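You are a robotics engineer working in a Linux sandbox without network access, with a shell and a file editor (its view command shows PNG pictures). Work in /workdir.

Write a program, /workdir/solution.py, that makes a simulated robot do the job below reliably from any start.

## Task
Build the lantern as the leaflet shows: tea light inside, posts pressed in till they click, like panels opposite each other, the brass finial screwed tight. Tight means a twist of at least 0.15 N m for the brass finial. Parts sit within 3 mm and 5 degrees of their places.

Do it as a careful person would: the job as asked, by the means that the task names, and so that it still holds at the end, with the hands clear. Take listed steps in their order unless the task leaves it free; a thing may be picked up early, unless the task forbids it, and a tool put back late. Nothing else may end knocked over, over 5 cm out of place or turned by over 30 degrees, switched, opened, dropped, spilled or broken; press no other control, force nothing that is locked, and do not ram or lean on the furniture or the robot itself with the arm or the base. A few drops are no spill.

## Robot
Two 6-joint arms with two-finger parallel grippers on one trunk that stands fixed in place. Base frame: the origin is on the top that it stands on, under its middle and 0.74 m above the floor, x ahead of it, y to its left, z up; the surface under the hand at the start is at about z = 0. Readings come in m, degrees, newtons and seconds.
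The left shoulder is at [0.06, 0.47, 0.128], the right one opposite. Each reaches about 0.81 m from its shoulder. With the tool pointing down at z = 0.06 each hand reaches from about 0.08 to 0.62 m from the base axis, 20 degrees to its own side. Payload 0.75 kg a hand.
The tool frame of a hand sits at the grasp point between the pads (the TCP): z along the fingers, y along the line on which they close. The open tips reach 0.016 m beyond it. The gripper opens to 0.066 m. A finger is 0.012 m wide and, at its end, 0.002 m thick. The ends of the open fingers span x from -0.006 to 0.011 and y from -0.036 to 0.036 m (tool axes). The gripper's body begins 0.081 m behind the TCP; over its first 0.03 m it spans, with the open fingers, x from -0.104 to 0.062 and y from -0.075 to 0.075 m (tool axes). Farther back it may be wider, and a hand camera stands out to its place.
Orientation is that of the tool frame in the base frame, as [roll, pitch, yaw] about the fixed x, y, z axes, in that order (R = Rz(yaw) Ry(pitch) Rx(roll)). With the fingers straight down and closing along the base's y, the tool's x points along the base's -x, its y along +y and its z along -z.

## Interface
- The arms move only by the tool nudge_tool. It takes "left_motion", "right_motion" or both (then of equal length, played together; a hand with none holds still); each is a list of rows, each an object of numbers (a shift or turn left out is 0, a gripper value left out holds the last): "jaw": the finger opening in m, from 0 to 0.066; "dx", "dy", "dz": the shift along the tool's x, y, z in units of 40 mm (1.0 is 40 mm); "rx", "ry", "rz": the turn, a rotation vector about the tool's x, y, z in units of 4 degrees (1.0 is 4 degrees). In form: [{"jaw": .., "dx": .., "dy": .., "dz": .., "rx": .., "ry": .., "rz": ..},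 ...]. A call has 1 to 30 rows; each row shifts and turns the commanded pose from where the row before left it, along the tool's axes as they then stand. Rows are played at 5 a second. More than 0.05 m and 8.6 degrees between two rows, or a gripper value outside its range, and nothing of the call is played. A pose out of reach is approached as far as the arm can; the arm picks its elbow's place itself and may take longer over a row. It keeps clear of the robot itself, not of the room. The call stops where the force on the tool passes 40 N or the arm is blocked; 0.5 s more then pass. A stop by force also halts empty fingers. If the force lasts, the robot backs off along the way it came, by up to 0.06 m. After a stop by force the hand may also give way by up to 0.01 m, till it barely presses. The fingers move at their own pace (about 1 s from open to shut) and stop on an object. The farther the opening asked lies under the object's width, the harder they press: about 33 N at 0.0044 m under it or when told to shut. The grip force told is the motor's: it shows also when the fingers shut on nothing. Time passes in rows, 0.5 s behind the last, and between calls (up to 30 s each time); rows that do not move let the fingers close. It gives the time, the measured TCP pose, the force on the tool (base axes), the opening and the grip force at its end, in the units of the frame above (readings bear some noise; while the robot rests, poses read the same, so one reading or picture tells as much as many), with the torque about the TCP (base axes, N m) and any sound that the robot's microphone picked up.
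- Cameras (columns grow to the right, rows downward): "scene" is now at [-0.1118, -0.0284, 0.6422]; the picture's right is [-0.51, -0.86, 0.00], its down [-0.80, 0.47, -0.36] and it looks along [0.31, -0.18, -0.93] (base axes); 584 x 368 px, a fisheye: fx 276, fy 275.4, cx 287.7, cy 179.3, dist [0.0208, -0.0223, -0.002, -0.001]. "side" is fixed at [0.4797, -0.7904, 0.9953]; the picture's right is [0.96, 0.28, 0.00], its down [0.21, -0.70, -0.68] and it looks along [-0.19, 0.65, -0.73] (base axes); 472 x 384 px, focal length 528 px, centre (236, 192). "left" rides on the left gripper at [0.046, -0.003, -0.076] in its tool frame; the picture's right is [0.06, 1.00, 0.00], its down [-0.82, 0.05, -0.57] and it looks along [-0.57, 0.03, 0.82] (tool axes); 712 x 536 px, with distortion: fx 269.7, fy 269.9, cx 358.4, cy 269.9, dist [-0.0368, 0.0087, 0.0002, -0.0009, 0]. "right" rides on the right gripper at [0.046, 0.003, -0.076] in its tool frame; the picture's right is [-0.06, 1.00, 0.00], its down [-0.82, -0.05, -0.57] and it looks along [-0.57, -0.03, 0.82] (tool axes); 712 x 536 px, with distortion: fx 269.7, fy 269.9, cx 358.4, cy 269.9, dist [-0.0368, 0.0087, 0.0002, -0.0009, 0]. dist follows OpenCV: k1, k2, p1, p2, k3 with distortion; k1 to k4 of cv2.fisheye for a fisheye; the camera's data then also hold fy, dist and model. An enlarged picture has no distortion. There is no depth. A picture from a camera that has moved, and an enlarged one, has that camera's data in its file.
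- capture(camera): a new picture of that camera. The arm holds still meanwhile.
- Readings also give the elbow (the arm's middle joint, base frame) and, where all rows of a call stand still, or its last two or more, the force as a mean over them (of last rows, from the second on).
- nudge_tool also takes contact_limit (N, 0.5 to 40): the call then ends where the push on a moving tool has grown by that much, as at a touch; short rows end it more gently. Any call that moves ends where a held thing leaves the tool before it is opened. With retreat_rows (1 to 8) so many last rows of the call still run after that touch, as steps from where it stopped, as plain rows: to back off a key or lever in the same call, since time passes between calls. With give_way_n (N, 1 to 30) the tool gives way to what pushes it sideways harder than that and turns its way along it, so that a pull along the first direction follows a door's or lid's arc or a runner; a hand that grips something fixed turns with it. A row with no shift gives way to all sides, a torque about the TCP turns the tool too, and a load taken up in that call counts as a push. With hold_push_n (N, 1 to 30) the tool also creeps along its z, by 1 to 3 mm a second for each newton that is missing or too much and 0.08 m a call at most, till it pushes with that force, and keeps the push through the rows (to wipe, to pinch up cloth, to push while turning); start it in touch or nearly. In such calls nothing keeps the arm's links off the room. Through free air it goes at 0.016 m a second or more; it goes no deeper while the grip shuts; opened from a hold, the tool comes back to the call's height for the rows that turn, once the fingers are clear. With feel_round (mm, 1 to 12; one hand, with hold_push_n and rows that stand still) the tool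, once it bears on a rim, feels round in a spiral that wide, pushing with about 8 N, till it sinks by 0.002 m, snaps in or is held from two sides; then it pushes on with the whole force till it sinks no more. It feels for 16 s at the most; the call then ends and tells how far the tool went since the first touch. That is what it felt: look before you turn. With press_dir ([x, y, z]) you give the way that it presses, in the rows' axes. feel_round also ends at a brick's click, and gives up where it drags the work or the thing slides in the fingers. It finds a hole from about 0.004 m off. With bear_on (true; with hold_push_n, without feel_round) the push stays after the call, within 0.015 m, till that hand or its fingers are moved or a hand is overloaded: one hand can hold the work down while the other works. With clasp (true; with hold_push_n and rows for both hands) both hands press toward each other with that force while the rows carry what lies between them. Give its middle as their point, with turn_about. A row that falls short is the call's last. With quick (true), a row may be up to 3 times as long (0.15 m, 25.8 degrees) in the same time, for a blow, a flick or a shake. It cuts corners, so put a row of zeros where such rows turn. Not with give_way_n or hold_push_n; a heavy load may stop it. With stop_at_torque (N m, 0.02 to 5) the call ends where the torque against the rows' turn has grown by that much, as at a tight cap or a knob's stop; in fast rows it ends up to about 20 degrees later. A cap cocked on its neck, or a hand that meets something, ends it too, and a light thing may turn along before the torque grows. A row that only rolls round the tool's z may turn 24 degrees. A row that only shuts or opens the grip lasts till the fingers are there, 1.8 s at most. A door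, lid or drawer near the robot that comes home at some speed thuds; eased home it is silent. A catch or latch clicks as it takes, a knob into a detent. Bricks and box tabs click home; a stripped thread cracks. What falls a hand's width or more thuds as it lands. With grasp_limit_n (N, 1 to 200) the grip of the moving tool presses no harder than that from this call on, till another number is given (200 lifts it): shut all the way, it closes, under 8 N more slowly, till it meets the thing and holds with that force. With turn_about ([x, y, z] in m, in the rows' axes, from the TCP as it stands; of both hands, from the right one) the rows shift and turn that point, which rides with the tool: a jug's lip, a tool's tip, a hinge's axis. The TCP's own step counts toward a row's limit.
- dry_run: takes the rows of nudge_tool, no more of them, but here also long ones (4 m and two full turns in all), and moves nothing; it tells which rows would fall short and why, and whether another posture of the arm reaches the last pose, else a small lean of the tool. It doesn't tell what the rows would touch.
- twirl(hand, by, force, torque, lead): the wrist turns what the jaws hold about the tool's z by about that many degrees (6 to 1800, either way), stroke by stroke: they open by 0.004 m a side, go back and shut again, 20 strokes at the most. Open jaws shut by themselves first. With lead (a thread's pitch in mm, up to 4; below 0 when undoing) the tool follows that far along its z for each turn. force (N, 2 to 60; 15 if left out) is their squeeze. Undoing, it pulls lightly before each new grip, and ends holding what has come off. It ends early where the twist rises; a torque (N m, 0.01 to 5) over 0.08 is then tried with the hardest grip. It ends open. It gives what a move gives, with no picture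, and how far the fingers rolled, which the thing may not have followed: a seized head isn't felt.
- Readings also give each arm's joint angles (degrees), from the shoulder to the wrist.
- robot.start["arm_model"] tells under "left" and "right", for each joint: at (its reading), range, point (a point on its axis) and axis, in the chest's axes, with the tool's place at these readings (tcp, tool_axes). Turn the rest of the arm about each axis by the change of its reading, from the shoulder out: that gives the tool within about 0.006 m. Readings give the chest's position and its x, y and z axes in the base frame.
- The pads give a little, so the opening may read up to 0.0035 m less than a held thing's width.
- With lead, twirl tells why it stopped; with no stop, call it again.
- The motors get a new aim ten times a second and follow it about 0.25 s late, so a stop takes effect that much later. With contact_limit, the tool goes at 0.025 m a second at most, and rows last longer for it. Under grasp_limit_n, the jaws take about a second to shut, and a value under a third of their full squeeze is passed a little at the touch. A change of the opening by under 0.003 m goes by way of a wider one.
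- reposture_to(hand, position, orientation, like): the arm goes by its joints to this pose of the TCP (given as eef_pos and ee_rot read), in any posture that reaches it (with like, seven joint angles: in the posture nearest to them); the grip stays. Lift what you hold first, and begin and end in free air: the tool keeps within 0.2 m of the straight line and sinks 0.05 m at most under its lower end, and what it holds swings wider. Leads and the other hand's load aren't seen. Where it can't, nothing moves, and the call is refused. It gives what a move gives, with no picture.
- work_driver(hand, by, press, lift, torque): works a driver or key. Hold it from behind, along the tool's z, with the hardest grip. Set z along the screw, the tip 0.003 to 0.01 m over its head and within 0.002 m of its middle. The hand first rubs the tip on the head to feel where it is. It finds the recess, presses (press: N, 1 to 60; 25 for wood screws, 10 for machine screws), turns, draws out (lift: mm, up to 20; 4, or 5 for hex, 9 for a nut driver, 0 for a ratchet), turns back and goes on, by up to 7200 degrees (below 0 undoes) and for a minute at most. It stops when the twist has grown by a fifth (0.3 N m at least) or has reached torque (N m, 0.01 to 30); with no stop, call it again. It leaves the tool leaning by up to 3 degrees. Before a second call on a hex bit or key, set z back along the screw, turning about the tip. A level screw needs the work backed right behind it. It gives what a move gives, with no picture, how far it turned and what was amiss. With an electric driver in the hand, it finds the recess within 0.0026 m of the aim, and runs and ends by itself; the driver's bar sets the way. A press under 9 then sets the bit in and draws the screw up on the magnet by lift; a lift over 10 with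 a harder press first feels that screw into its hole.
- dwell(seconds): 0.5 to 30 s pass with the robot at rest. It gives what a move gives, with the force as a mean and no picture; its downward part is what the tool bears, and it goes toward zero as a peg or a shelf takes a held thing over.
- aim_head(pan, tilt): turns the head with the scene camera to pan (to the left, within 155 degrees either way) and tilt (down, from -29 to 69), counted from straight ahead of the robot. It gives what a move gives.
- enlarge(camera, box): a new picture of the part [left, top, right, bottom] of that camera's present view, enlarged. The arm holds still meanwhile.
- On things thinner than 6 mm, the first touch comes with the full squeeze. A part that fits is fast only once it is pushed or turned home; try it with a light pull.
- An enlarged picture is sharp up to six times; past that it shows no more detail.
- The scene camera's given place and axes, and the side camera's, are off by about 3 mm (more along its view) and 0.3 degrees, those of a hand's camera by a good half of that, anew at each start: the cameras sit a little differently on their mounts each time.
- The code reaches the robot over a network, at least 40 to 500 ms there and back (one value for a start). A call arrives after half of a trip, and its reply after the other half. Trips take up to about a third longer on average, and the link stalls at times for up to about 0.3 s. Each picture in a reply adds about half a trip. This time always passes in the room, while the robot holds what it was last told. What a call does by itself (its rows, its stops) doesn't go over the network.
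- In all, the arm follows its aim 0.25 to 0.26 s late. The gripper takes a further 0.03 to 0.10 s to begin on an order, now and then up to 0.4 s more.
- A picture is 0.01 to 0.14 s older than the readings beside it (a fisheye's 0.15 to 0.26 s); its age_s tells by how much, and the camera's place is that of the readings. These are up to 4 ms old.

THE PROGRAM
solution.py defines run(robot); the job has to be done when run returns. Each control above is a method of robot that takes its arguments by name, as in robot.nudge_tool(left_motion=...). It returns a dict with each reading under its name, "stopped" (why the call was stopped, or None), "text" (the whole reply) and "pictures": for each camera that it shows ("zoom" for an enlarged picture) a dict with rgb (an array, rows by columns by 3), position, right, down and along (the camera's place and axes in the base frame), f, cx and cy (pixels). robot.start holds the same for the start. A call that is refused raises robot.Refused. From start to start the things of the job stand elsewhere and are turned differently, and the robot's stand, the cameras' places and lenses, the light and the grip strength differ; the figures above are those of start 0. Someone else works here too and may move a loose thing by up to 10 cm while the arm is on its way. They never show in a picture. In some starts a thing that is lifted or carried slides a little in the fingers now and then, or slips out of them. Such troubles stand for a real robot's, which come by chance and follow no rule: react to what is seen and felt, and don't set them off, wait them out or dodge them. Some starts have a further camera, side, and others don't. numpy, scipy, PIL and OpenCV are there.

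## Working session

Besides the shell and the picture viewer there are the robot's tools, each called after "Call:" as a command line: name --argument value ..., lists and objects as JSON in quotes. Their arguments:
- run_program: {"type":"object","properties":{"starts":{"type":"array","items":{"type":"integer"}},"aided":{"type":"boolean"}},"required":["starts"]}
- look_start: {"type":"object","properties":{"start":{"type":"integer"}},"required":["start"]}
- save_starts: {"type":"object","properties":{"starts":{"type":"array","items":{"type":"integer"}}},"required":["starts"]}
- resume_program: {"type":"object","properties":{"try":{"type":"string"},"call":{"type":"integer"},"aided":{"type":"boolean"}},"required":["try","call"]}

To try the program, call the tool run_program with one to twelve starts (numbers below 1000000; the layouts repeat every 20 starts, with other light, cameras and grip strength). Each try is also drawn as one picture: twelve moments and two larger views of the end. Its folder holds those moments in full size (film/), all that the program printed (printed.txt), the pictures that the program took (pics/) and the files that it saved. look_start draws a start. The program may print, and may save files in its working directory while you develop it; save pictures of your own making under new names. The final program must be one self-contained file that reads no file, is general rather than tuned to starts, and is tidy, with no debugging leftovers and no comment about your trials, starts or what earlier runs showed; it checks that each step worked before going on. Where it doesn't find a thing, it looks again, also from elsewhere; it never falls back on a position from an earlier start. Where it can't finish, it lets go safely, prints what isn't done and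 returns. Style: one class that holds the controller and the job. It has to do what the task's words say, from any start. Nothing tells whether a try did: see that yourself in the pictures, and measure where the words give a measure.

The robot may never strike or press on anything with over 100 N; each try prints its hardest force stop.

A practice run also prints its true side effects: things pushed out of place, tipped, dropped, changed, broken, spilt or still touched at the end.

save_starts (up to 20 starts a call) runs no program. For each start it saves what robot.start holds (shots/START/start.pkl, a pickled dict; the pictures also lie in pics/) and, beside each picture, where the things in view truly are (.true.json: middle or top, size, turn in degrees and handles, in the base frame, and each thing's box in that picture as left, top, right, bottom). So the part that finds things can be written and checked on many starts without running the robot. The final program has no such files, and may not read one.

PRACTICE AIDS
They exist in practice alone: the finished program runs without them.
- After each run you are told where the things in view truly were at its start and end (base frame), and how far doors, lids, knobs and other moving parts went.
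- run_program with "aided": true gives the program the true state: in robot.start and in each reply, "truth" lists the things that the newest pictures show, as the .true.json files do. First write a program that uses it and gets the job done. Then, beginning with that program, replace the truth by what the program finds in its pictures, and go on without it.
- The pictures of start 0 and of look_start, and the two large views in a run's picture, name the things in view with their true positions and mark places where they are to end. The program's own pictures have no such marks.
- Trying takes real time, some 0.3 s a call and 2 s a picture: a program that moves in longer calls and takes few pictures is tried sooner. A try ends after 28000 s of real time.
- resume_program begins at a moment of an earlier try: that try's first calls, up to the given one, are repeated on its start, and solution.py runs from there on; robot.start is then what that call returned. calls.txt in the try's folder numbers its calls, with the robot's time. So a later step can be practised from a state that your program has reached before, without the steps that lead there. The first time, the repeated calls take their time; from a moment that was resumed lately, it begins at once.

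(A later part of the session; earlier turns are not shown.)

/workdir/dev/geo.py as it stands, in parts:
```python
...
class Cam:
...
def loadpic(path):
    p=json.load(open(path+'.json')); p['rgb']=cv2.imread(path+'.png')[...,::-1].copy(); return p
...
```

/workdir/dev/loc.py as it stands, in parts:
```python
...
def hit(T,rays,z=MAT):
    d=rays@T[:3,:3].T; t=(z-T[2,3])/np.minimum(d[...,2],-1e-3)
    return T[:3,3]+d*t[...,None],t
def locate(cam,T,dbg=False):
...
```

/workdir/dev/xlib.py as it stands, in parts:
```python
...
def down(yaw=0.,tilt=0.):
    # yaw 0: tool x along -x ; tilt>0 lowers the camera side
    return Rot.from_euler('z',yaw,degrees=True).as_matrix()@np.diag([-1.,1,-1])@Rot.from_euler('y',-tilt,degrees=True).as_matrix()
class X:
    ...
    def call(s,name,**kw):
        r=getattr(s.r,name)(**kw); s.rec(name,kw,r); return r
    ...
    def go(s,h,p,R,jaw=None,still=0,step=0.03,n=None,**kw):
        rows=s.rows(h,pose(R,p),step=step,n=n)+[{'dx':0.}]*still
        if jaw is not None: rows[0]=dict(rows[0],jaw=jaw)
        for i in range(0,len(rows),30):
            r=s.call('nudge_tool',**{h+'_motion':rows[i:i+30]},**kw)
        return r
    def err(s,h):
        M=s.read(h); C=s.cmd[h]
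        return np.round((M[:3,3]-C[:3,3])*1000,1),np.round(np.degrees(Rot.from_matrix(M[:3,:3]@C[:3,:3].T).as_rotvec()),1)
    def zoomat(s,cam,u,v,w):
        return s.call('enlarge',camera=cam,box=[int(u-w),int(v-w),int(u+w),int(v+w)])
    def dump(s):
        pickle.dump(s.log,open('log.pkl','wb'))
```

```bash
cd /workdir; cat > dev/kin.py <<'E'
import numpy as np
from scipy.spatial.transform import Rotation as Rot
np.set_printoptions(precision=2,suppress=True,linewidth=220)
J6=[0,1,3,4,5,6]
def chain(m,q):
    R=np.eye(3); p=np.zeros(3); A=[];P=[];F=[np.eye(3)]
    for j in J6:
        a=np.array(m['axis'][j]); c=np.array(m['point'][j])+[0,0,0.128]
        A.append(R@a); P.append(R@c+p)
        r=Rot.from_rotvec(a/np.linalg.norm(a)*np.radians(q[j]-m['at'][j])).as_matrix()
        p=R@(c-r@c)+p; R=R@r; F.append(R)
    return np.array(A),np.array(P),R@(np.array(m['tcp'])+[0,0,0.128])+p,R@np.array(m['tool_axes']).T,F
def lag(m,s,h,C):
    q=s[h+'_joint angles']; A,P,tcp,R,F=chain(m,q); J=np.vstack([np.cross(A,tcp-P).T,A.T])
    Rr=Rot.from_euler('xyz',s[h+'_ee_rot'],degrees=True).as_matrix()
    e=np.r_[C[:3,3]-s[h+'_eef_pos'],Rot.from_matrix(C[:3,:3]@Rr.T).as_rotvec()]
    return np.degrees(np.linalg.solve(J,e)),J.T@np.r_[s[h+'_wrist_force'],s[h+'_wrist_torque']]
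E
cat > dev/k3.py <<'E'
import pickle,sys; sys.path.insert(0,'dev')
from kin import *
out,AM=pickle.load(open('out/k1.pkl','rb'))
for h in('left','right'):
    prev=None
    for o in [o for o in out if o['h']==h][:16]:
        q=np.array(o['state'][h+'_joint angles'])[J6]
        d,t=lag(AM[h],o['state'],h,o['cmd'])
        if prev is not None: print(h[0],np.round(q-prev).astype(int),d,t)
        prev=q
E
python3 dev/k3.py
cat > dev/e2.py <<'E'
def run(robot):
    x=X(robot); AM=robot.start['arm_model']; t0=time.time()
    def show(tag,h): 
        d,t=lag(AM[h],x.last,h,x.cmd[h]); print(tag,x.last['clock'],np.array(x.last[h+'_eef_pos'])*1000,x.err(h)[0],d,t)
    x.go('right',[0.25,-0.36,0.25],down(60))
    h='left'; p=np.array([0.24,0.05,0.17]); R=down(-90)
    x.go(h,p,R); show('arr',h)
    for s in (0.5,0.5,1,2,4): x.call('dwell',seconds=s); show('dwell',h)
    for ax in (0,1,2):
        for k in (1,2,3,4,5,4,3,2,1,0,-1,-2,0):
            x.go(h,p+np.eye(3)[ax]*0.001*k,R); show(f'ax{ax} {k}',h)
    print('t',time.time()-t0)
    def look(h,tgt,yaw,tilt,dist,zooms):
        R=down(yaw,tilt); p=np.array(tgt)-R@(np.array([0.046,0,-0.076])+dist*np.array([-0.25,0,0.97]))
        x.go(h,[*p[:2],max(p[2],0.19)],R); x.go(h,p,R); x.call('dwell',seconds=1)
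        r=x.call('capture',camera=h); c=r['pictures'][h]
        for X_,w in zooms:
            d=np.array(X_)-c['position']; z=d@c['along']
            u=np.clip(c['cx']+c['f']*(d@c['right'])/z,w,712-w); v=np.clip(c['cy']+c['f']*(d@c['down'])/z,w,536-w)
            r=x.zoomat(h,u,v,w); print(p,r['pictures']['zoom']['rgb'].shape,r['pictures']['zoom']['f'])
        x.go(h,[*p[:2],max(p[2],0.19)],R)
    B=np.array([0.215,0.005,0])
    look(h,B+[0,0.03,0.03],-90,0,0.15,[(B+[0,0.02,0.03],150),(B+[0.048,0.048,0.03],60)])
    look(h,B+[0,0,0.03],-45,25,0.16,[(B+[0,0,0.03],150)])
    look(h,[0.19,0.175,0.125],-90,0,0.13,[([0.19,0.175,0.125],100)])
    look(h,[0.22,0.175,0.125],-90,30,0.13,[([0.22,0.175,0.125],60)])
    look(h,[0.347,0.245,0.04],-90,0,0.17,[([0.347,0.245,0.04],130)])
    look(h,[0.31,0.11,0.03],-130,30,0.13,[([0.31,0.11,0.03],60)])
    look(h,[0.384,0.053,0.02],-90,0,0.13,[([0.384,0.053,0.02],70)])
    x.go(h,[0.25,0.3,0.25],down(-60))
    h='right'
    look(h,[0.347,0.245,0.04][:0]+[0.31,-0.112,0.03],45,0,0.2,[([0.31,-0.112,0.03],60)])
    look(h,[0.2,-0.2,0.1],30,10,0.17,[([0.2,-0.2,0.08],140)])
    x.call('aim_head',pan=10,tilt=60); c=x.call('capture',camera='scene')
    x.call('enlarge',camera='scene',box=[170,60,420,260])
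    c=x.call('capture',camera='side')['pictures']['side']
    for X_ in ([0.347,0.245,0.04],[0.31,0.11,0.03],[0.2,0.2,0.07],[0.215,0,0.02]):
        d=np.array(X_)-c['position']; z=d@c['along']; x.zoomat('side',c['cx']+c['f']*(d@c['right'])/z,c['cy']+c['f']*(d@c['down'])/z,40)
    print(time.time()-t0)
    x.dump()
E
cat dev/xlib.py dev/kin.py dev/e2.py > solution.py
```

```text
l [-18 -11  10   0   1 -37] [-0.12 -0.59 -0.23  0.01  0.46 -0.48] [-0.04 -0.25 -3.77  0.05 -2.98  0.09]
l [ -6 -18  34   5 -35  21] [-0.2  -0.33 -0.09 -0.13  0.09  0.57] [ 0.    0.28 -2.92 -0.09 -1.93 -0.15]
l [ 14 -15  16  14  -6 -27] [-0.41 -0.07 -0.25  0.58  0.62 -0.64] [-0.54 -0.52 -3.01  0.15 -1.55  0.01]
l [  4  37 -50 -30  55  10] [ 0.12  0.7  -0.95  0.11  0.55 -0.42] [-0.59  0.8   3.62  0.19  2.16  0.09]
l [-20   3  -2  30  12  67] [-0.09 -0.96  0.95 -0.12 -0.4   0.31] [-0.81  0.2  -2.81  0.12 -1.95 -0.02]
l [  6  -8   5 -20 -26 -94] [-0.22 -0.54 -0.01  0.18  0.09 -0.31] [ 0.02 -0.72 -3.68 -0.03 -2.42  0.1 ]
l [ 17  11 -19   0   7  51] [-0.07 -0.3   0.81  0.2  -0.49  0.24] [-0.15  1.86  3.91 -0.13  2.59 -0.1 ]
l [  0 -28  40  -4 -31  18] [-0.15 -0.53  0.53 -0.11 -0.38  0.38] [ 0.45 -0.71 -3.62  0.11 -2.11 -0.04]
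l [-15  -4  12  29  -8 -69] [-0.13  0.82  0.22  0.31 -0.1  -0.26] [ 0.44 -1.23 -1.39  0.42 -0.38  0.02]
l [  9  20 -34 -26  53  55] [ 0.14  0.24 -0.12  0.14 -0.12  0.4 ] [-0.37  0.43  3.16 -0.06  1.77 -0.08]
l [ 6  6 -3  1 12  3] [ 0.05  0.33 -0.1   0.19 -0.03  0.19] [-0.22  0.07  2.69 -0.14  1.36 -0.04]
l [  5  -6  11   0 -39 -22] [ 0.07 -0.61  0.18  0.62 -0.29 -0.59] [-0.33 -0.2  -2.67 -0.2  -1.83  0.09]
l [-13  13 -20   0   6  33] [-0.15  0.43 -0.51  0.18 -0.06  0.22] [ 0.13  0.23  1.89 -0.02  1.62 -0.11]
l [ 16 -14  19 -11 -21  24] [-0.27 -0.78  0.1   0.28 -0.1  -0.28] [ 0.32 -0.14 -3.21 -0.08 -2.35  0.01]
l [-7 -3  3 -8 -6  7] [-0.13 -0.56 -0.08  0.02 -0.14  0.25] [ 0.49  0.9  -0.3   0.15 -0.75 -0.08]
r [ -2   0   6   0  -5 -25] [-0.43 -0.59  0.4   0.3  -0.09 -0.58] [ 0.22  0.15 -2.43  0.26 -1.59  0.12]
r [ -6 -12   8  -8 -15  60] [-0.32 -0.03  0.16 -0.01 -0.12  0.31] [ 0.56 -0.37 -2.43  0.08 -1.29 -0.09]
r [ 14  -2   8 -17  -7  31] [-0.21  0.04 -0.04  0.5  -0.31 -0.24] [ 0.12 -0.18 -2.56 -0.53 -1.36 -0.09]
r [-26  15 -22  38  41 -21] [-0.28  0.46 -0.43  0.24  0.17 -0.32] [ 0.35  0.16  2.56 -0.18  1.27  0.12]
r [ 10  16 -19 -13  22 -38] [ 0.22  0.37 -0.17  0.08  0.21 -0.72] [-0.32  0.19  2.32 -0.05  0.97  0.08]
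r [  5  -5   3   0 -32 -40] [-0.02 -0.76  0.39  0.52 -0.24 -0.33] [-0.07  0.03 -2.77 -0.02 -2.    0.13]
r [ 6  2 -7  0  5 18] [-0.25  0.12 -0.2   0.56 -0.22  0.08] [-0.22  0.79  3.23 -0.15  1.99 -0.13]
r [ -5   1   1 -17 -12  84] [-0.35  0.18 -0.1   0.29 -0.4   0.19] [-0.61  0.26  2.61  0.17  1.99 -0.13]
r [ 16   8  -6 -12   3  19] [-0.08  0.32 -0.67  0.37  0.01  0.43] [-1.69  0.62  3.24  0.19  2.4  -0.16]
r [-37 -13  21  35  16 -67] [-0.12  0.65  0.43  0.14  0.02 -0.1 ] [-0.19 -1.05 -1.17 -0.03 -0.18  0.19]
r [-4 -3  6 15  8 20] [-0.18 -0.46  0.41  0.19  0.16  0.47] [-0.35  0.37 -2.32  0.23 -1.66 -0.09]
r [ 29  14 -31 -20 -12 -50] [-0.02  0.08 -0.21  0.65 -0.3  -0.37] [-0.16  0.97  3.01 -0.03  2.11  0.12]
r [ -4   0  -1   0   1 -16] [-0.36  0.15 -0.65  0.52  0.23 -0.43] [-0.55  0.94  2.26 -0.25  1.31  0.16]
r [  8 -34  45 -13 -27  72] [-0.33 -0.22  0.13  0.58 -0.23 -0.01] [ 0.32 -0.32 -2.77 -0.2  -1.56 -0.12]
r [-33   6  -2  32 -12 -80] [-0.34  0.77 -0.77  0.28  0.33 -0.33] [ 1.01  0.61  2.93 -0.    1.62  0.08]
```

Call:
run_program --starts '[1]'

```text
start 1: the program ran to its end; ended at 140 s after 110 calls; force stops 0; side effects: none; picture: runs/005_start1/film.png
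truly, at the start (base frame, m): battery tea light middle [0.31, -0.112, 0.029], turned -65.0 degrees; copper tree panel middle [0.158, -0.2, 0.061], turned -90.0 degrees; gold sunburst panel middle [0.21, -0.2, 0.061], turned -90.0 degrees; copper tree panel middle [0.262, -0.2, 0.061], turned -90.0 degrees; gold sunburst panel middle [0.314, -0.2, 0.061], turned -90.0 degrees; lantern roof middle [0.347, 0.245, 0.038], turned -85.0 degrees; copper roof step middle [0.384, 0.053, 0.015], turned -44.0 degrees; black roof step middle [0.255, 0.137, 0.015], turned 15.0 degrees; grooved post middle [0.165, 0.175, 0.071], turned -90.0 degrees; grooved post middle [0.22, 0.175, 0.071], turned -90.0 degrees; grooved post middle [0.165, 0.23, 0.071], turned -90.0 degrees; grooved post middle [0.22, 0.23, 0.071], turned -90.0 degrees; brass finial middle [0.31, 0.11, 0.027], turned 3.0 degrees; lantern leaflet middle [0.53, 0.018, 0.133], turned -90.0 degrees; lantern base middle [0.215, 0.005, 0.02], turned -90.0 degrees; lantern project board middle [0.265, 0.005, 0.015], turned -90.0 degrees
truly, at the end (base frame, m): battery tea light middle [0.31, -0.112, 0.029], turned -65.0 degrees; copper tree panel middle [0.158, -0.2, 0.061], turned -90.0 degrees; gold sunburst panel middle [0.21, -0.2, 0.061], turned -90.0 degrees; copper tree panel middle [0.262, -0.2, 0.061], turned -90.0 degrees; gold sunburst panel middle [0.314, -0.2, 0.061], turned -90.0 degrees; lantern roof middle [0.347, 0.245, 0.038], turned -85.0 degrees; copper roof step middle [0.384, 0.053, 0.015], turned -44.0 degrees; black roof step middle [0.255, 0.137, 0.015], turned 15.0 degrees; grooved post middle [0.165, 0.175, 0.071], turned -90.0 degrees; grooved post middle [0.22, 0.175, 0.071], turned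 -90.0 degrees; grooved post middle [0.165, 0.23, 0.071], turned -90.0 degrees; grooved post middle [0.22, 0.23, 0.071], turned -90.0 degrees; brass finial middle [0.31, 0.11, 0.027], turned 3.0 degrees; red t-shirt middle [0.35, 0.429, 0.039]; lantern project board middle [0.265, 0.005, 0.015], turned -90.0 degrees; lantern base middle [0.215, 0.005, 0.02], turned -90.0 degrees
 167.7] [-0.1  2.4 -2.3] [-0.04  0.22 -0.78  0.34  0.27 -0.17] [ 0.17  1.53  3.47  0.11  1.86 -0.03]
ax1 -1 44.0 [240.6  51.1 170.3] [0.6 2.1 0.3] [ 0.04  0.38 -0.52  0.32  0.17 -0.09] [-0.03  0.92  3.88  0.    2.53 -0.04]
ax1 -2 45.1 [241.1  50.1 171.3] [1.1 2.1 1.3] [ 0.09  0.35 -0.29  0.32 -0.04 -0.03] [-0.29  1.25  4.03 -0.11  2.5  -0.03]
ax1 0 46.2 [241.2  49.5 171.4] [ 1.2 -0.5  1.4] [-0.03  0.    0.26  0.33 -0.02 -0.15] [-0.02 -0.72 -1.08 -0.02 -0.4  -0.01]
ax2 1 47.3 [241.2  49.5 171.4] [ 1.2 -0.5  0.4] [-0.03 -0.01  0.09  0.33  0.17 -0.15] [-0.24 -0.36 -0.9  -0.1  -0.59  0.01]
ax2 2 48.3 [241.1  49.6 171.3] [ 1.1 -0.4 -0.7] [-0.05 -0.06 -0.04  0.37  0.26 -0.18] [-0.36  0.06 -0.73 -0.18 -0.74 -0.06]
ax2 3 49.4 [240.6  50.7 171.3] [ 0.6  0.7 -1.7] [-0.03 -0.08 -0.2   0.3   0.09 -0.15] [ 0.12  1.05  0.97  0.02  0.14 -0.09]
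ax2 4 50.5 [240.3  51.2 171.4] [ 0.3  1.2 -2.6] [-0.05 -0.04 -0.44  0.34  0.19 -0.18] [ 0.02  1.57  2.18  0.    0.86 -0.02]
ax2 5 51.5 [240.   51.8 172.1] [ 0.   1.8 -2.9] [-0.04  0.   -0.56  0.29  0.14 -0.15] [-0.26  1.94  3.19 -0.13  1.46 -0.06]
ax2 4 52.6 [240.   51.5 172.3] [ 0.   1.5 -1.7] [-0.09 -0.01 -0.31  0.38 -0.06 -0.21] [ 0.1   0.97  1.01  0.08  0.39 -0.02]
ax2 3 53.7 [240.3  50.8 172.6] [ 0.3  0.8 -0.4] [-0.06 -0.02 -0.05  0.3  -0.13 -0.17] [-0.2   0.68  0.75 -0.14  0.34 -0.06]
ax2 2 54.8 [240.7  50.3 172.5] [0.7 0.3 0.5] [-0.04  0.02  0.06  0.32 -0.06 -0.16] [ 0.15 -0.37 -1.29  0.07 -0.73 -0.02]
ax2 1 55.8 [241.   49.7 172.5] [ 1.  -0.3  1.5] [-0.06 -0.01  0.3   0.37 -0.13 -0.08] [ 0.35 -0.81 -2.43  0.18 -1.42  0.02]
ax2 0 56.9 [241.2  49.4 172.3] [ 1.2 -0.6  2.3] [-0.03 -0.    0.44  0.33 -0.19 -0.05] [-0.14 -1.43 -2.3  -0.05 -1.   -0.03]
ax2 -1 58.0 [240.7  49.8 170.1] [ 0.7 -0.2  1.1] [-0.09  0.03  0.16  0.37 -0.03 -0.11] [-0.27 -1.53 -3.18 -0.15 -1.65 -0.05]
ax2 -2 59.0 [240.9  49.3 170. ] [ 0.9 -0.7  2. ] [-0.07  0.    0.38  0.33 -0.13 -0.1 ] [ 0.04 -1.47 -2.82  0.03 -1.4   0.02]
ax2 0 60.1 [240.7  49.7 169.9] [ 0.7 -0.3 -0.1] [-0.09 -0.   -0.02  0.37  0.18 -0.12] [-0.06 -0.6  -1.51 -0.03 -0.97  0.03]
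t 73.34559416770935
[0.21 0.03 0.1 ] (539, 712, 3) 470.8
[0.21 0.03 0.1 ] (539, 712, 3) 1158.7
[0.2  0.02 0.1 ] (539, 712, 3) 468.9
[0.19 0.16 0.18] (539, 712, 3) 709.2
[0.22 0.19 0.18] (539, 712, 3) 1185.0
[0.35 0.24 0.13] (539, 712, 3) 542.8
[0.32 0.12 0.08] (539, 712, 3) 1186.7
[0.38 0.04 0.07] (539, 712, 3) 1019.4
[ 0.31 -0.11  0.15] (539, 712, 3) 1185.9
[ 0.19 -0.21  0.19] (539, 712, 3) 502.6
221.06835556030273
```

```bash
cd /workdir; cat runs/005*/printed.txt
```

```text
arr 6.0 [242.4  49.8 174.9] [ 2.4 -0.2  4.9] [ 0.11  0.32  0.44  0.37 -0.07 -0.72] [-0.12 -1.48 -1.44 -0.05 -0.27  0.09]
dwell 7.4 [242.   50.3 174.1] [2.  0.3 4.1] [ 0.09  0.45  0.1   0.36  0.14 -0.64] [-0.01 -1.61 -1.56 -0.02 -0.29  0.1 ]
dwell 8.7 [241.9  50.3 173.8] [1.9 0.3 3.8] [ 0.1   0.36  0.18  0.31  0.02 -0.62] [-0.2  -1.68 -1.58 -0.12 -0.32  0.11]
dwell 10.6 [241.8  50.4 173.4] [1.8 0.4 3.4] [ 0.09  0.38  0.07  0.31  0.11 -0.63] [-0.23 -0.92 -0.99 -0.1  -0.21  0.08]
dwell 13.5 [241.5  50.5 172.9] [1.5 0.5 2.9] [ 0.05  0.35  0.02  0.35  0.1  -0.68] [-0.2  -1.08 -1.04 -0.1  -0.18  0.1 ]
dwell 18.4 [241.3  50.6 172.3] [1.3 0.6 2.3] [ 0.05  0.29  0.    0.3   0.05 -0.57] [-0.45 -1.14 -0.49 -0.18  0.3   0.08]
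ax0 1 19.5 [241.2  50.6 172.1] [0.2 0.6 2.1] [-0.08  0.37 -0.17  0.3   0.13 -0.7 ] [-0.58 -0.02  1.01 -0.25  0.78  0.1 ]
ax0 2 20.5 [241.2  50.6 172.1] [-0.8  0.6  2.1] [-0.19  0.46 -0.3   0.29  0.18 -0.61] [-0.01  0.09  1.66  0.08  1.27  0.12]
ax0 3 21.6 [241.2  50.6 172. ] [-1.8  0.6  2. ] [-0.31  0.54 -0.44  0.29  0.24 -0.53] [0.21 0.43 2.09 0.14 1.47 0.1 ]
ax0 4 22.6 [241.4  50.5 171.2] [-2.6  0.5  1.2] [-0.42  0.51 -0.55  0.33  0.29 -0.44] [0.34 0.72 2.85 0.22 1.89 0.09]
ax0 5 23.7 [241.6  50.9 170.6] [-3.4  0.9  0.6] [-0.47  0.55 -0.73  0.28  0.29 -0.49] [-0.14  0.8   3.6  -0.01  2.4   0.09]
ax0 4 24.8 [241.9  50.9 170.7] [-2.1  0.9  0.7] [-0.32  0.44 -0.55  0.28  0.22 -0.34] [0.2  0.78 2.54 0.16 1.57 0.09]
ax0 3 25.9 [242.   50.8 170.7] [-1.   0.8  0.7] [-0.2   0.33 -0.38  0.28  0.16 -0.21] [0.44 0.3  1.9  0.26 1.35 0.02]
ax0 2 26.9 [242.   50.8 170.8] [0.  0.8 0.8] [-0.08  0.25 -0.23  0.28  0.1  -0.1 ] [-0.    0.52  1.22  0.01  0.7  -0.01]
ax0 1 28.0 [242.   50.7 170.8] [1.  0.7 0.8] [ 0.03  0.15 -0.08  0.28  0.05  0.01] [ 0.07 -0.26  0.31  0.07  0.42 -0.04]
ax0 0 29.1 [242.   50.7 170.8] [2.  0.7 0.8] [0.14 0.07 0.05 0.28 0.   0.13] [-0.18 -0.16 -0.72 -0.12 -0.46 -0.11]
ax0 -1 30.1 [241.9  50.7 170.8] [2.9 0.7 0.8] [ 0.25 -0.01  0.16  0.28 -0.04  0.23] [-0.38 -1.08 -2.89 -0.21 -1.76 -0.11]
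ax0 -2 31.2 [240.9  50.7 170.1] [2.9 0.7 0.1] [ 0.23 -0.08  0.15  0.32 -0.04  0.11] [-0.41 -0.68 -2.9  -0.19 -1.89 -0.14]
ax0 0 32.3 [240.5  50.9 169.7] [ 0.5  0.9 -0.3] [-0.05  0.08 -0.18  0.36  0.03 -0.18] [ 0.18 -0.15 -1.18  0.09 -0.91  0.02]
ax1 1 33.3 [240.5  50.9 169.7] [ 0.5 -0.1 -0.3] [-0.1  -0.11  0.11  0.36 -0.07 -0.23] [-0.05 -0.36 -1.03 -0.   -0.66 -0.03]
ax1 2 34.4 [240.6  50.9 169. ] [ 0.6 -1.1 -1. ] [-0.14 -0.32  0.3   0.35 -0.05 -0.26] [-0.01 -1.16 -3.45  0.01 -2.08 -0.01]
ax1 3 35.5 [240.3  51.7 167.5] [ 0.3 -1.3 -2.5] [-0.18 -0.53  0.32  0.34 -0.09 -0.3 ] [ 0.23 -0.7  -3.49  0.13 -2.34  0.02]
ax1 4 36.5 [239.9  52.  166. ] [-0.1 -2.  -4. ] [-0.28 -0.72  0.33  0.38  0.01 -0.41] [ 0.01 -0.47 -3.84  0.01 -2.74  0.03]
ax1 5 37.6 [239.8  52.2 166. ] [-0.2 -2.8 -4. ] [-0.33 -0.87  0.55  0.38 -0.07 -0.46] [ 0.27 -0.26 -3.52  0.14 -2.64  0.06]
ax1 4 38.6 [239.9  52.2 166. ] [-0.1 -1.8 -4. ] [-0.25 -0.62  0.17  0.34  0.15 -0.38] [ 0.28 -0.56 -3.2   0.17 -2.16  0.06]
ax1 3 39.7 [239.9  52.3 166. ] [-0.1 -0.7 -4. ] [-0.2  -0.4  -0.15  0.34  0.27 -0.32] [ 0.14 -0.08 -1.27  0.09 -0.94  0.04]
ax1 2 40.8 [239.9  52.3 166.1] [-0.1  0.3 -3.9] [-0.15 -0.21 -0.43  0.34  0.35 -0.28] [0.2  0.98 1.22 0.12 0.35 0.05]
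ax1 1 41.9 [239.8  52.5 166.5] [-0.2  1.5 -3.5] [-0.12 -0.03 -0.62  0.38  0.27 -0.25] [-0.01  1.73  3.28  0.02  1.59  0.01]
ax1 0 42.9 [239.9  52.4 167.7] [-0.1  2.4 -2.3] [-0.04  0.22 -0.78  0.34  0.27 -0.17] [ 0.17  1.53  3.47  0.11  1.86 -0.03]
ax1 -1 44.0 [240.6  51.1 170.3] [0.6 2.1 0.3] [ 0.04  0.38 -0.52  0.32  0.17 -0.09] [-0.03  0.92  3.88  0.    2.53 -0.04]
ax1 -2 45.1 [241.1  50.1 171.3] [1.1 2.1 1.3] [ 0.09  0.35 -0.29  0.32 -0.04 -0.03] [-0.29  1.25  4.03 -0.11  2.5  -0.03]
ax1 0 46.2 [241.2  49.5 171.4] [ 1.2 -0.5  1.4] [-0.03  0.    0.26  0.33 -0.02 -0.15] [-0.02 -0.72 -1.08 -0.02 -0.4  -0.01]
ax2 1 47.3 [241.2  49.5 171.4] [ 1.2 -0.5  0.4] [-0.03 -0.01  0.09  0.33  0.17 -0.15] [-0.24 -0.36 -0.9  -0.1  -0.59  0.01]
ax2 2 48.3 [241.1  49.6 171.3] [ 1.1 -0.4 -0.7] [-0.05 -0.06 -0.04  0.37  0.26 -0.18] [-0.36  0.06 -0.73 -0.18 -0.74 -0.06]
ax2 3 49.4 [240.6  50.7 171.3] [ 0.6  0.7 -1.7] [-0.03 -0.08 -0.2   0.3   0.09 -0.15] [ 0.12  1.05  0.97  0.02  0.14 -0.09]
ax2 4 50.5 [240.3  51.2 171.4] [ 0.3  1.2 -2.6] [-0.05 -0.04 -0.44  0.34  0.19 -0.18] [ 0.02  1.57  2.18  0.    0.86 -0.02]
ax2 5 51.5 [240.   51.8 172.1] [ 0.   1.8 -2.9] [-0.04  0.   -0.56  0.29  0.14 -0.15] [-0.26  1.94  3.19 -0.13  1.46 -0.06]
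ax2 4 52.6 [240.   51.5 172.3] [ 0.   1.5 -1.7] [-0.09 -0.01 -0.31  0.38 -0.06 -0.21] [ 0.1   0.97  1.01  0.08  0.39 -0.02]
ax2 3 53.7 [240.3  50.8 172.6] [ 0.3  0.8 -0.4] [-0.06 -0.02 -0.05  0.3  -0.13 -0.17] [-0.2   0.68  0.75 -0.14  0.34 -0.06]
ax2 2 54.8 [240.7  50.3 172.5] [0.7 0.3 0.5] [-0.04  0.02  0.06  0.32 -0.06 -0.16] [ 0.15 -0.37 -1.29  0.07 -0.73 -0.02]
ax2 1 55.8 [241.   49.7 172.5] [ 1.  -0.3  1.5] [-0.06 -0.01  0.3   0.37 -0.13 -0.08] [ 0.35 -0.81 -2.43  0.18 -1.42  0.02]
ax2 0 56.9 [241.2  49.4 172.3] [ 1.2 -0.6  2.3] [-0.03 -0.    0.44  0.33 -0.19 -0.05] [-0.14 -1.43 -2.3  -0.05 -1.   -0.03]
ax2 -1 58.0 [240.7  49.8 170.1] [ 0.7 -0.2  1.1] [-0.09  0.03  0.16  0.37 -0.03 -0.11] [-0.27 -1.53 -3.18 -0.15 -1.65 -0.05]
ax2 -2 59.0 [240.9  49.3 170. ] [ 0.9 -0.7  2. ] [-0.07  0.    0.38  0.33 -0.13 -0.1 ] [ 0.04 -1.47 -2.82  0.03 -1.4   0.02]
ax2 0 60.1 [240.7  49.7 169.9] [ 0.7 -0.3 -0.1] [-0.09 -0.   -0.02  0.37  0.18 -0.12] [-0.06 -0.6  -1.51 -0.03 -0.97  0.03]
t 73.34559416770935
[0.21 0.03 0.1 ] (539, 712, 3) 470.8
[0.21 0.03 0.1 ] (539, 712, 3) 1158.7
[0.2  0.02 0.1 ] (539, 712, 3) 468.9
[0.19 0.16 0.18] (539, 712, 3) 709.2
[0.22 0.19 0.18] (539, 712, 3) 1185.0
[0.35 0.24 0.13] (539, 712, 3) 542.8
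[0.32 0.12 0.08] (539, 712, 3) 1186.7
[0.38 0.04 0.07] (539, 712, 3) 1019.4
[ 0.31 -0.11  0.15] (539, 712, 3) 1185.9
[ 0.19 -0.21  0.19] (539, 712, 3) 502.6
221.06835556030273
```

```bash
cd /workdir; ls runs/005*/pics/*.png | xargs -n1 basename | tr '\n' ' '; python3 -c "
import cv2,numpy as np,glob
f=sorted(glob.glob('runs/005_start1/pics/*zoom.png'))
a=[cv2.imread(x) for x in f]
cv2.imwrite('out/a.png',np.vstack([np.hstack(a[0:2]),np.hstack(a[2:4]),np.hstack(a[4:6])]))
cv2.imwrite('out/b.png',np.vstack([np.hstack(a[6:8]),np.hstack(a[8:10])]))
print([x.shape for x in a])
"
```

```text
000_left.png 000_right.png 000_scene.png 000_side.png 061_left.png 062_zoom.png 063_zoom.png 070_left.png 071_zoom.png 077_left.png 078_zoom.png 084_left.png 085_zoom.png 091_left.png 092_zoom.png 099_left.png 100_zoom.png 106_left.png 107_zoom.png 114_right.png 115_zoom.png 121_right.png 122_zoom.png 126_scene.png 127_zoom.png 128_side.png 129_zoom.png 130_zoom.png 131_zoom.png 132_zoom.png [(539, 712, 3), (539, 712, 3), (539, 712, 3), (539, 712, 3), (539, 712, 3), (539, 712, 3), (539, 712, 3), (539, 712, 3), (539, 712, 3), (539, 712, 3), (584, 584, 3), (384, 472, 3), (384, 472, 3), (384, 472, 3), (384, 472, 3)]
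```

View /workdir/out/a.png

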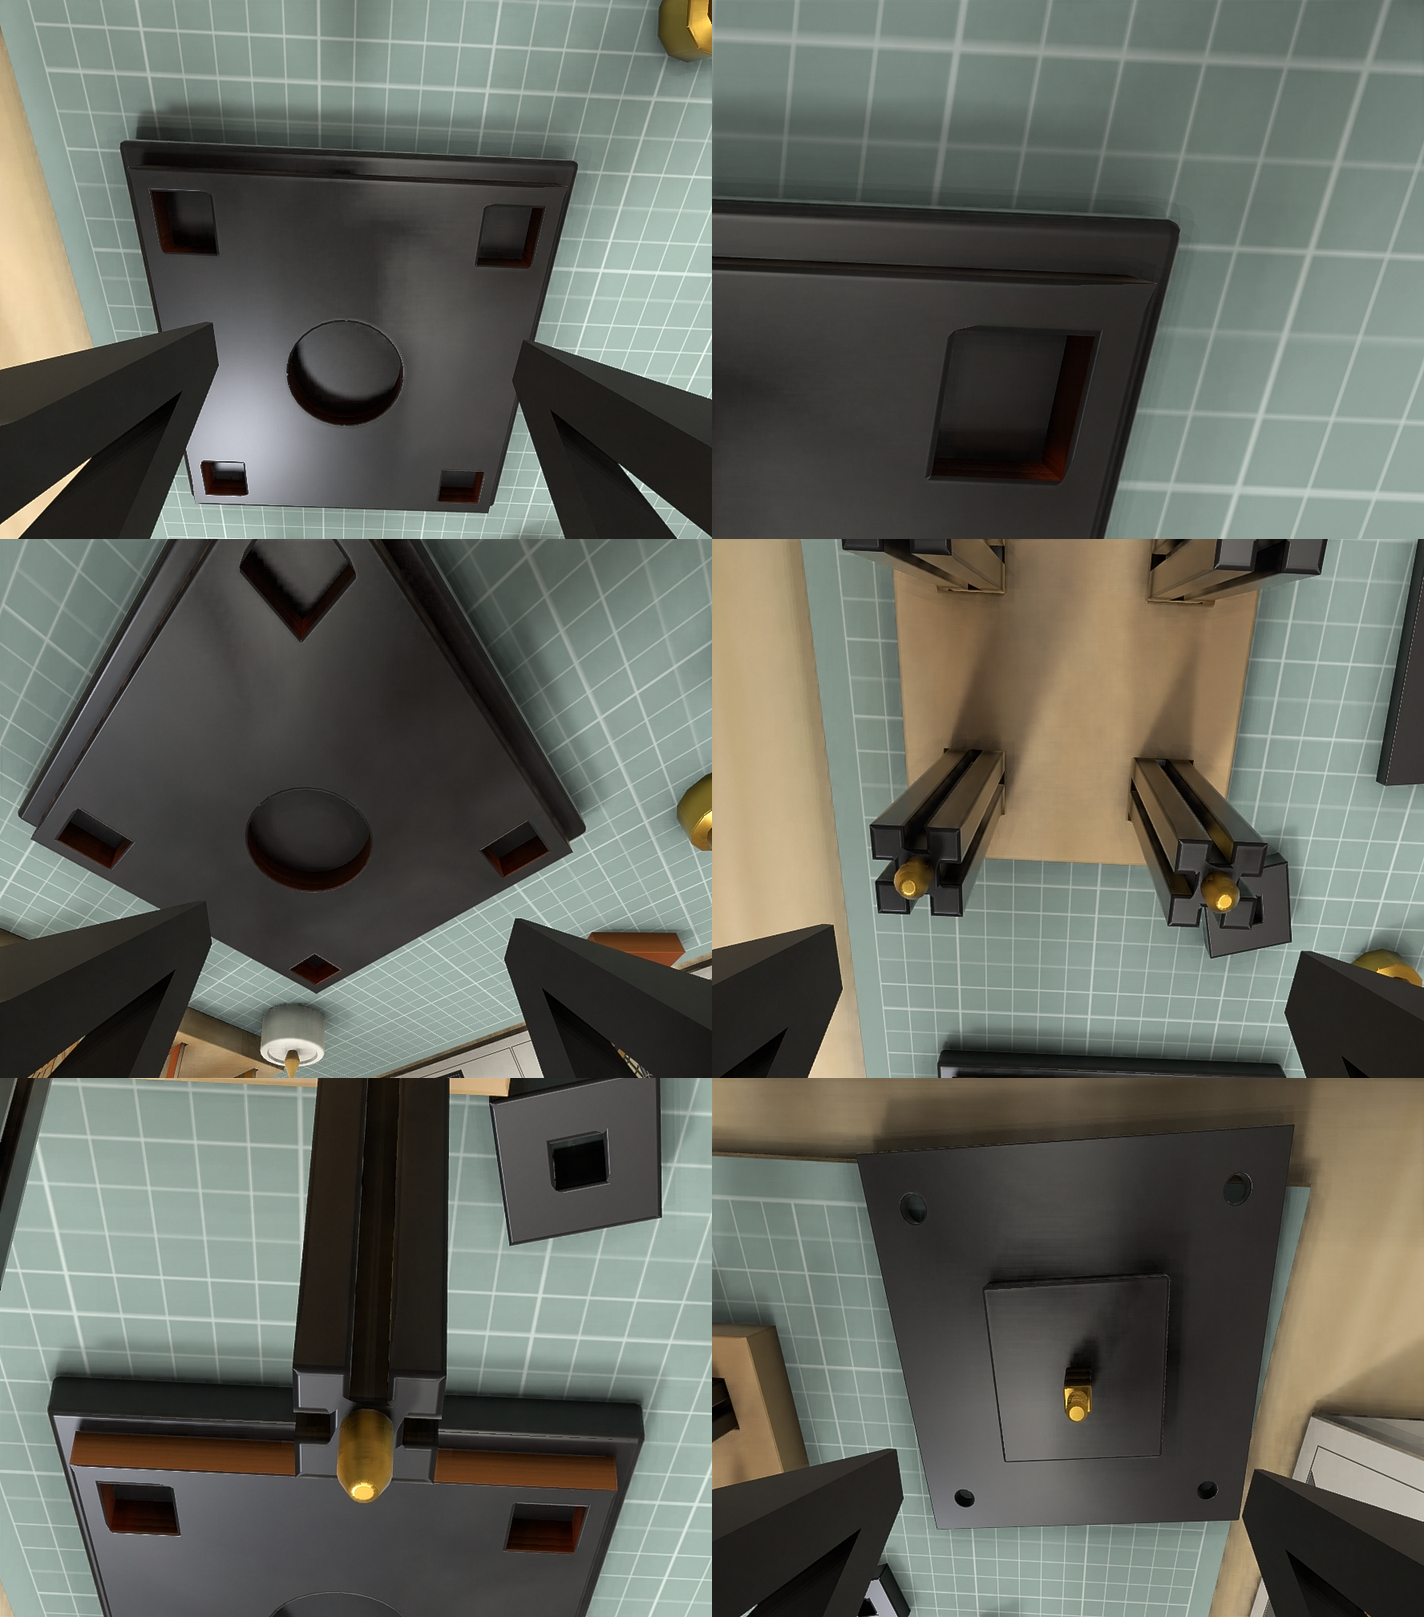

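View /workdir/out/b.png

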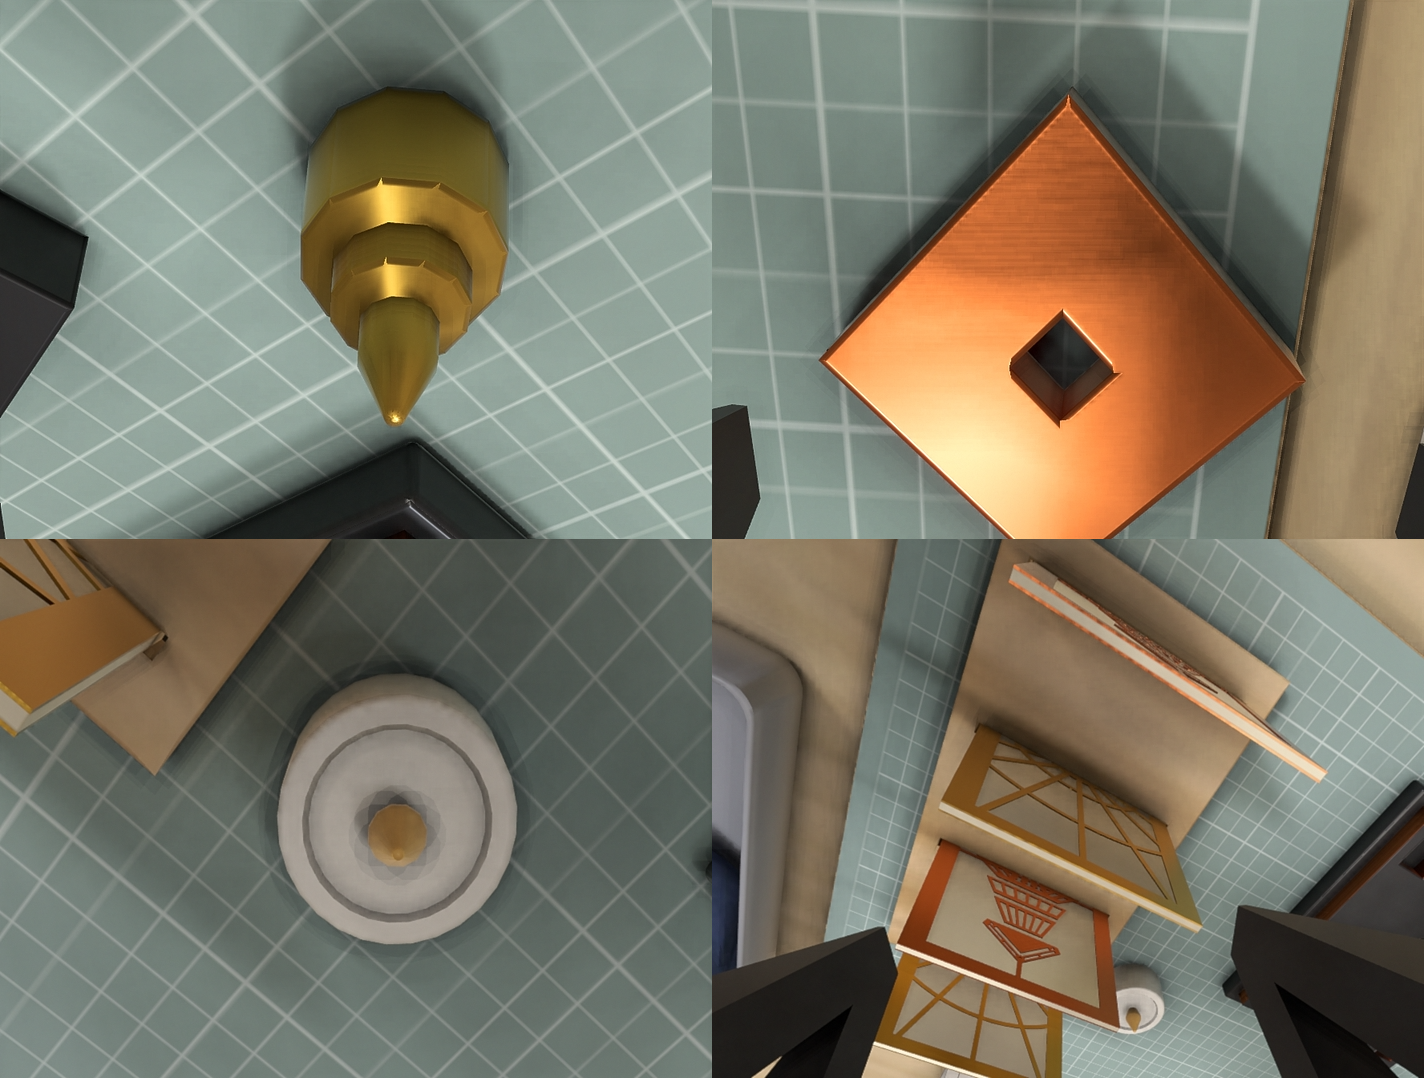

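```bash
cd /workdir; cat > dev/m1.py <<'E'
import sys,glob; sys.path.insert(0,'dev')
from loc import *
np.set_printoptions(precision=2,suppress=True,linewidth=220)
base=np.array([0.215,0.005,0]); C={}
for f in sorted(glob.glob('runs/005_start1/pics/*.png')):
    c=Cam(loadpic(f[:-4])); T0=c.T.copy(); T0[:3,3]-=base; n=f.split('/')[-1][:-4]
    if 'zoom' in n and int(n[:3])<125: T0=D@T0
    r=locate(c,T0)
    if r is None: print(n,None); c.T=T0
    else:
        T,i=r; i.pop('uv')
        print(n,np.round((T[:3,3]-T0[:3,3])*1000,1),np.round(np.degrees(Rot.from_matrix(T[:3,:3]@T0[:3,:3].T).as_rotvec()),2),*i.values())
        if 'zoom' not in n: D=T@np.linalg.inv(T0)
        c.T=T if (i['cost'][1]-i['cost'][0]>0.005 or 'zoom' not in n) else T0
    C[n]=c
pickle.dump(C,open('out/c5.pkl','wb'))
E
python3 dev/m1.py
```

```text
000_left [2.9 3.9 3.1] [ 2.02  1.61 -1.06] 5648 0.98 [0.   0.02] [-0.01  0.02  0.  ] [0.4  0.17 0.08 0.03 0.08 0.01]
000_right [ 5.  -1.1  0.1] [-1.64 -0.2  -0.25] 5507 0.98 [0.   0.03] [ 0.01 -0.01  0.  ] [0.38 0.16 0.11 0.03 0.07 0.01]
000_scene None
000_side None
061_left [6.3 7.  2.1] [ 2.73  0.94 -0.91] 5729 0.98 [0.01 0.02] [0.   0.01 0.  ] [0.08 0.07 0.04 0.02 0.02 0.01]
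062_zoom [-0.2 -0.3  0. ] [ 0.14 -0.01  0.  ] 5866 0.99 [0.02 0.05] [0. 0. 0.] [0.11 0.1  0.04 0.03 0.03 0.01]
063_zoom [ 9.6 -0.7 -0.1] [ 0.28 -0.08  0.02] 5708 0.95 [0. 0.] [0.01 0.   0.  ] [0.54 0.4  0.36 0.13 0.19 0.03]
070_left [ 5.3  8.  -2. ] [ 3.09 -0.34 -0.08] 5290 0.97 [0.   0.02] [0.01 0.02 0.  ] [0.06 0.07 0.05 0.02 0.02 0.01]
071_zoom [-0.1 -0.5  0.2] [0.12 0.04 0.07] 5331 0.97 [0.   0.03] [0. 0. 0.] [0.06 0.08 0.05 0.02 0.02 0.01]
077_left [4.6 6.4 3.4] [ 2.61  0.98 -0.88] 5702 0.95 [0.   0.03] [0.   0.02 0.  ] [0.15 0.11 0.08 0.02 0.03 0.01]
078_zoom [ 0.3 -0.7  0.5] [ 0.26  0.12 -0.06] 5894 0.98 [0.01 0.04] [0. 0. 0.] [0.26 0.23 0.08 0.05 0.05 0.01]
084_left [3.4 6.3 0.7] [ 1.6   1.17 -1.68] 5144 0.95 [0.   0.01] [0.   0.01 0.  ] [0.15 0.13 0.14 0.03 0.03 0.02]
085_zoom [-0.1 -0.1  0.3] [ 0.13  0.05 -0.03] 5697 0.99 [0.01 0.06] [0. 0. 0.] [0.16 0.13 0.17 0.04 0.03 0.02]
091_left [5.  6.2 3.7] [ 1.48  2.19 -0.86] 5681 0.95 [0.   0.02] [-0.01  0.01  0.  ] [0.14 0.09 0.1  0.02 0.04 0.01]
092_zoom [-0.3 -0.4 -0.1] [ 0.11 -0.02 -0.02] 4816 0.98 [0.   0.01] [0. 0. 0.] [0.28 0.28 0.15 0.07 0.06 0.03]
099_left [6.3 5.6 0.7] [ 0.52  1.66 -1.8 ] 5662 0.98 [0.   0.01] [0.   0.01 0.  ] [0.09 0.06 0.07 0.03 0.04 0.02]
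100_zoom [10.2 -0.3 -0.2] [ 0.15  0.1  -0.14] 5428 0.99 [0. 0.] [0.01 0.   0.  ] [0.14 0.14 0.15 0.05 0.05 0.04]
106_left [6.4 6.9 2.5] [ 2.12  1.83 -0.95] 5783 0.96 [0. 0.] [0.   0.01 0.  ] [0.1  0.07 0.08 0.03 0.04 0.01]
107_zoom [-27.1 -32.9   0.3] [ 1.27  1.24 -0.09] 3291 0.95 [0. 0.] [-0.03 -0.03  0.  ] [0.99 0.53 0.25 0.22 0.41 0.05]
114_right [4.6 0.3 1.1] [-1.53  0.03  0.11] 5699 0.98 [0.01 0.04] [ 0.   -0.01  0.  ] [0.13 0.09 0.05 0.02 0.03 0.01]
115_zoom [-1.3  0.6 -0.4] [-0.24 -0.32 -0.1 ] 5519 0.98 [0. 0.] [0. 0. 0.] [0.54 0.39 0.2  0.1  0.14 0.03]
121_right [ 6.3 -1.8  0.8] [-1.19 -0.43 -0.13] 5063 0.97 [0.   0.05] [ 0.01 -0.01  0.  ] [0.16 0.13 0.11 0.03 0.03 0.01]
122_zoom [0.2 0.3 0.2] [-0.14  0.06 -0.01] 5691 0.99 [0.   0.08] [0. 0. 0.] [0.13 0.14 0.07 0.03 0.03 0.01]
126_scene None
127_zoom [ 1.1  1.7 -1.1] [-0.17  0.14  0.07] 5672 0.96 [0.   0.04] [0. 0. 0.] [0.36 0.49 0.28 0.04 0.03 0.01]
128_side None
129_zoom [-4.  -0.1  6.6] [-0.07 -0.15 -0.04] 3280 0.99 [0. 0.] [0. 0. 0.] [1.35 1.4  1.31 0.06 0.05 0.05]
130_zoom [-3.9  2.4  8. ] [-0.19 -0.14 -0.06] 5703 0.99 [0.01 0.02] [0. 0. 0.] [0.57 0.63 0.62 0.03 0.03 0.02]
131_zoom [-3.1  1.6  9.3] [-0.19 -0.09 -0.03] 3917 0.99 [0.   0.04] [0. 0. 0.] [0.79 0.65 0.78 0.03 0.03 0.03]
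132_zoom [-3.3  2.6  8. ] [-0.21 -0.13 -0.03] 5704 0.99 [0.01 0.06] [0. 0. 0.] [0.4  0.4  0.49 0.02 0.02 0.01]
```

```bash
cd /workdir; cat > dev/m2.py <<'E'
import sys,glob,copy; sys.path.insert(0,'dev')
from loc import *
np.set_printoptions(precision=4,suppress=True,linewidth=220)
def solve(items,names):
    H=0;g=0
    for c,T,uv in items:
        P,t=hit(T,c.ray(uv)); wrap=lambda x:(x+0.005)%0.01-0.005
        e2=wrap(P[:,:2]-[0,0.005]); ax=np.argmin(abs(e2),1); i=np.arange(len(uv)); k=abs(e2).max(1)>0.0015
        e=e2[i,ax]; r=c.ray(uv); D=r@T[:3,:3].T
        Gd=np.eye(3)[ax]; Gd[:,2]=-D[i,ax]/D[:,2]; J=np.hstack([Gd,np.cross(D*t[:,None],Gd)]); sc=np.linalg.norm(Gd,axis=1)*t/c.f
        K=[]
        for n in names:
            d=copy.copy(c); d.dist=c.dist.copy(); h=1e-3
            if n[0]=='k': d.dist[int(n[1])]+=h
            else: setattr(d,n,getattr(d,n)+h)
            K.append((hit(T,d.ray(uv))[0]-P)[i,ax]/h)
        K=np.array(K).T; w=(k/sc/np.sqrt(1+(e/sc/0.3)**2))[:,None]; J=J*w; K=K*w; e=e*w[:,0]
        Q=np.linalg.qr(J)[0]; K-=Q@(Q.T@K); e=e-Q@(Q.T@e); H=H+K.T@K; g=g+K.T@e
    print(names,-np.linalg.solve(H,g),np.sqrt(np.diag(np.linalg.inv(H)))*0.2, e.std())
out,_=pickle.load(open('out/k1.pkl','rb')); L=[l for l in pickle.load(open('runs/004_start1/log.pkl','rb')) if l['name']=='capture']
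for h in ('left','right'):
    items=[]
    for l,o in zip(L,out):
        if o['h']!=h: continue
        c=Cam(l['r']['pictures'][h]); T=o['T'].copy(); T[:3,3]-=[0.215,0.005,0]; T,i=locate(c,T); items.append((c,T,i['uv']))
    solve(items,['f','fy','cx','cy','k0','k1','k2','k3']); solve(items,['cx','cy'])
C=pickle.load(open('out/c5.pkl','rb')); items=[]
for n in ('062','071','078','085','092','122'):
    c=C[n+'_zoom']; T,i=locate(c,c.T); items.append((c,T,i['uv'])); solve(items[-1:],['cx','cy']); solve(items[-1:],['fy'])
E
python3 dev/m2.py
```

```text
['f', 'fy', 'cx', 'cy', 'k0', 'k1', 'k2', 'k3'] [ 0.1022  0.2432 -0.837   0.16    0.0006 -0.0002  0.0001 -0.0001] [0.0581 0.0551 0.0305 0.0729 0.0001 0.     0.     0.    ] 0.13634288689415958
['cx', 'cy'] [-0.7044  0.2454] [0.0133 0.0225] 0.13634288689415958
['f', 'fy', 'cx', 'cy', 'k0', 'k1', 'k2', 'k3'] [-0.0186 -0.093   0.2398  0.2184 -0.0005  0.     -0.      0.0004] [0.0585 0.0538 0.0307 0.0757 0.0001 0.     0.     0.    ] 0.12355215465401362
['cx', 'cy'] [-0.1542 -0.0689] [0.0124 0.0226] 0.12355215465401362
['cx', 'cy'] [-0.3722  1.5947] [0.0543 0.0909] 0.15218367843333924
['fy'] [0.9604] [0.0577] 0.15218367843333924
['cx', 'cy'] [-1.0041 -0.5389] [0.0496 0.1156] 0.1566171592405085
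['fy'] [0.184] [0.1831] 0.1566171592405085
['cx', 'cy'] [0.1398 3.1739] [0.0902 0.1336] 0.1644162669771137
['fy'] [1.9988] [0.0841] 0.1644162669771137
['cx', 'cy'] [0.3246 1.9918] [0.2152 0.3851] 0.16838709545393468
['fy'] [4.3281] [0.766] 0.16838709545393468
['cx', 'cy'] [0.5041 1.8271] [0.2448 0.1786] 0.1591935438863931
['fy'] [1.3657] [0.0997] 0.1591935438863931
['cx', 'cy'] [ 0.7357 -1.8073] [0.0542 0.0989] 0.14109907863664603
['fy'] [-2.0867] [0.0984] 0.14109907863664603
```

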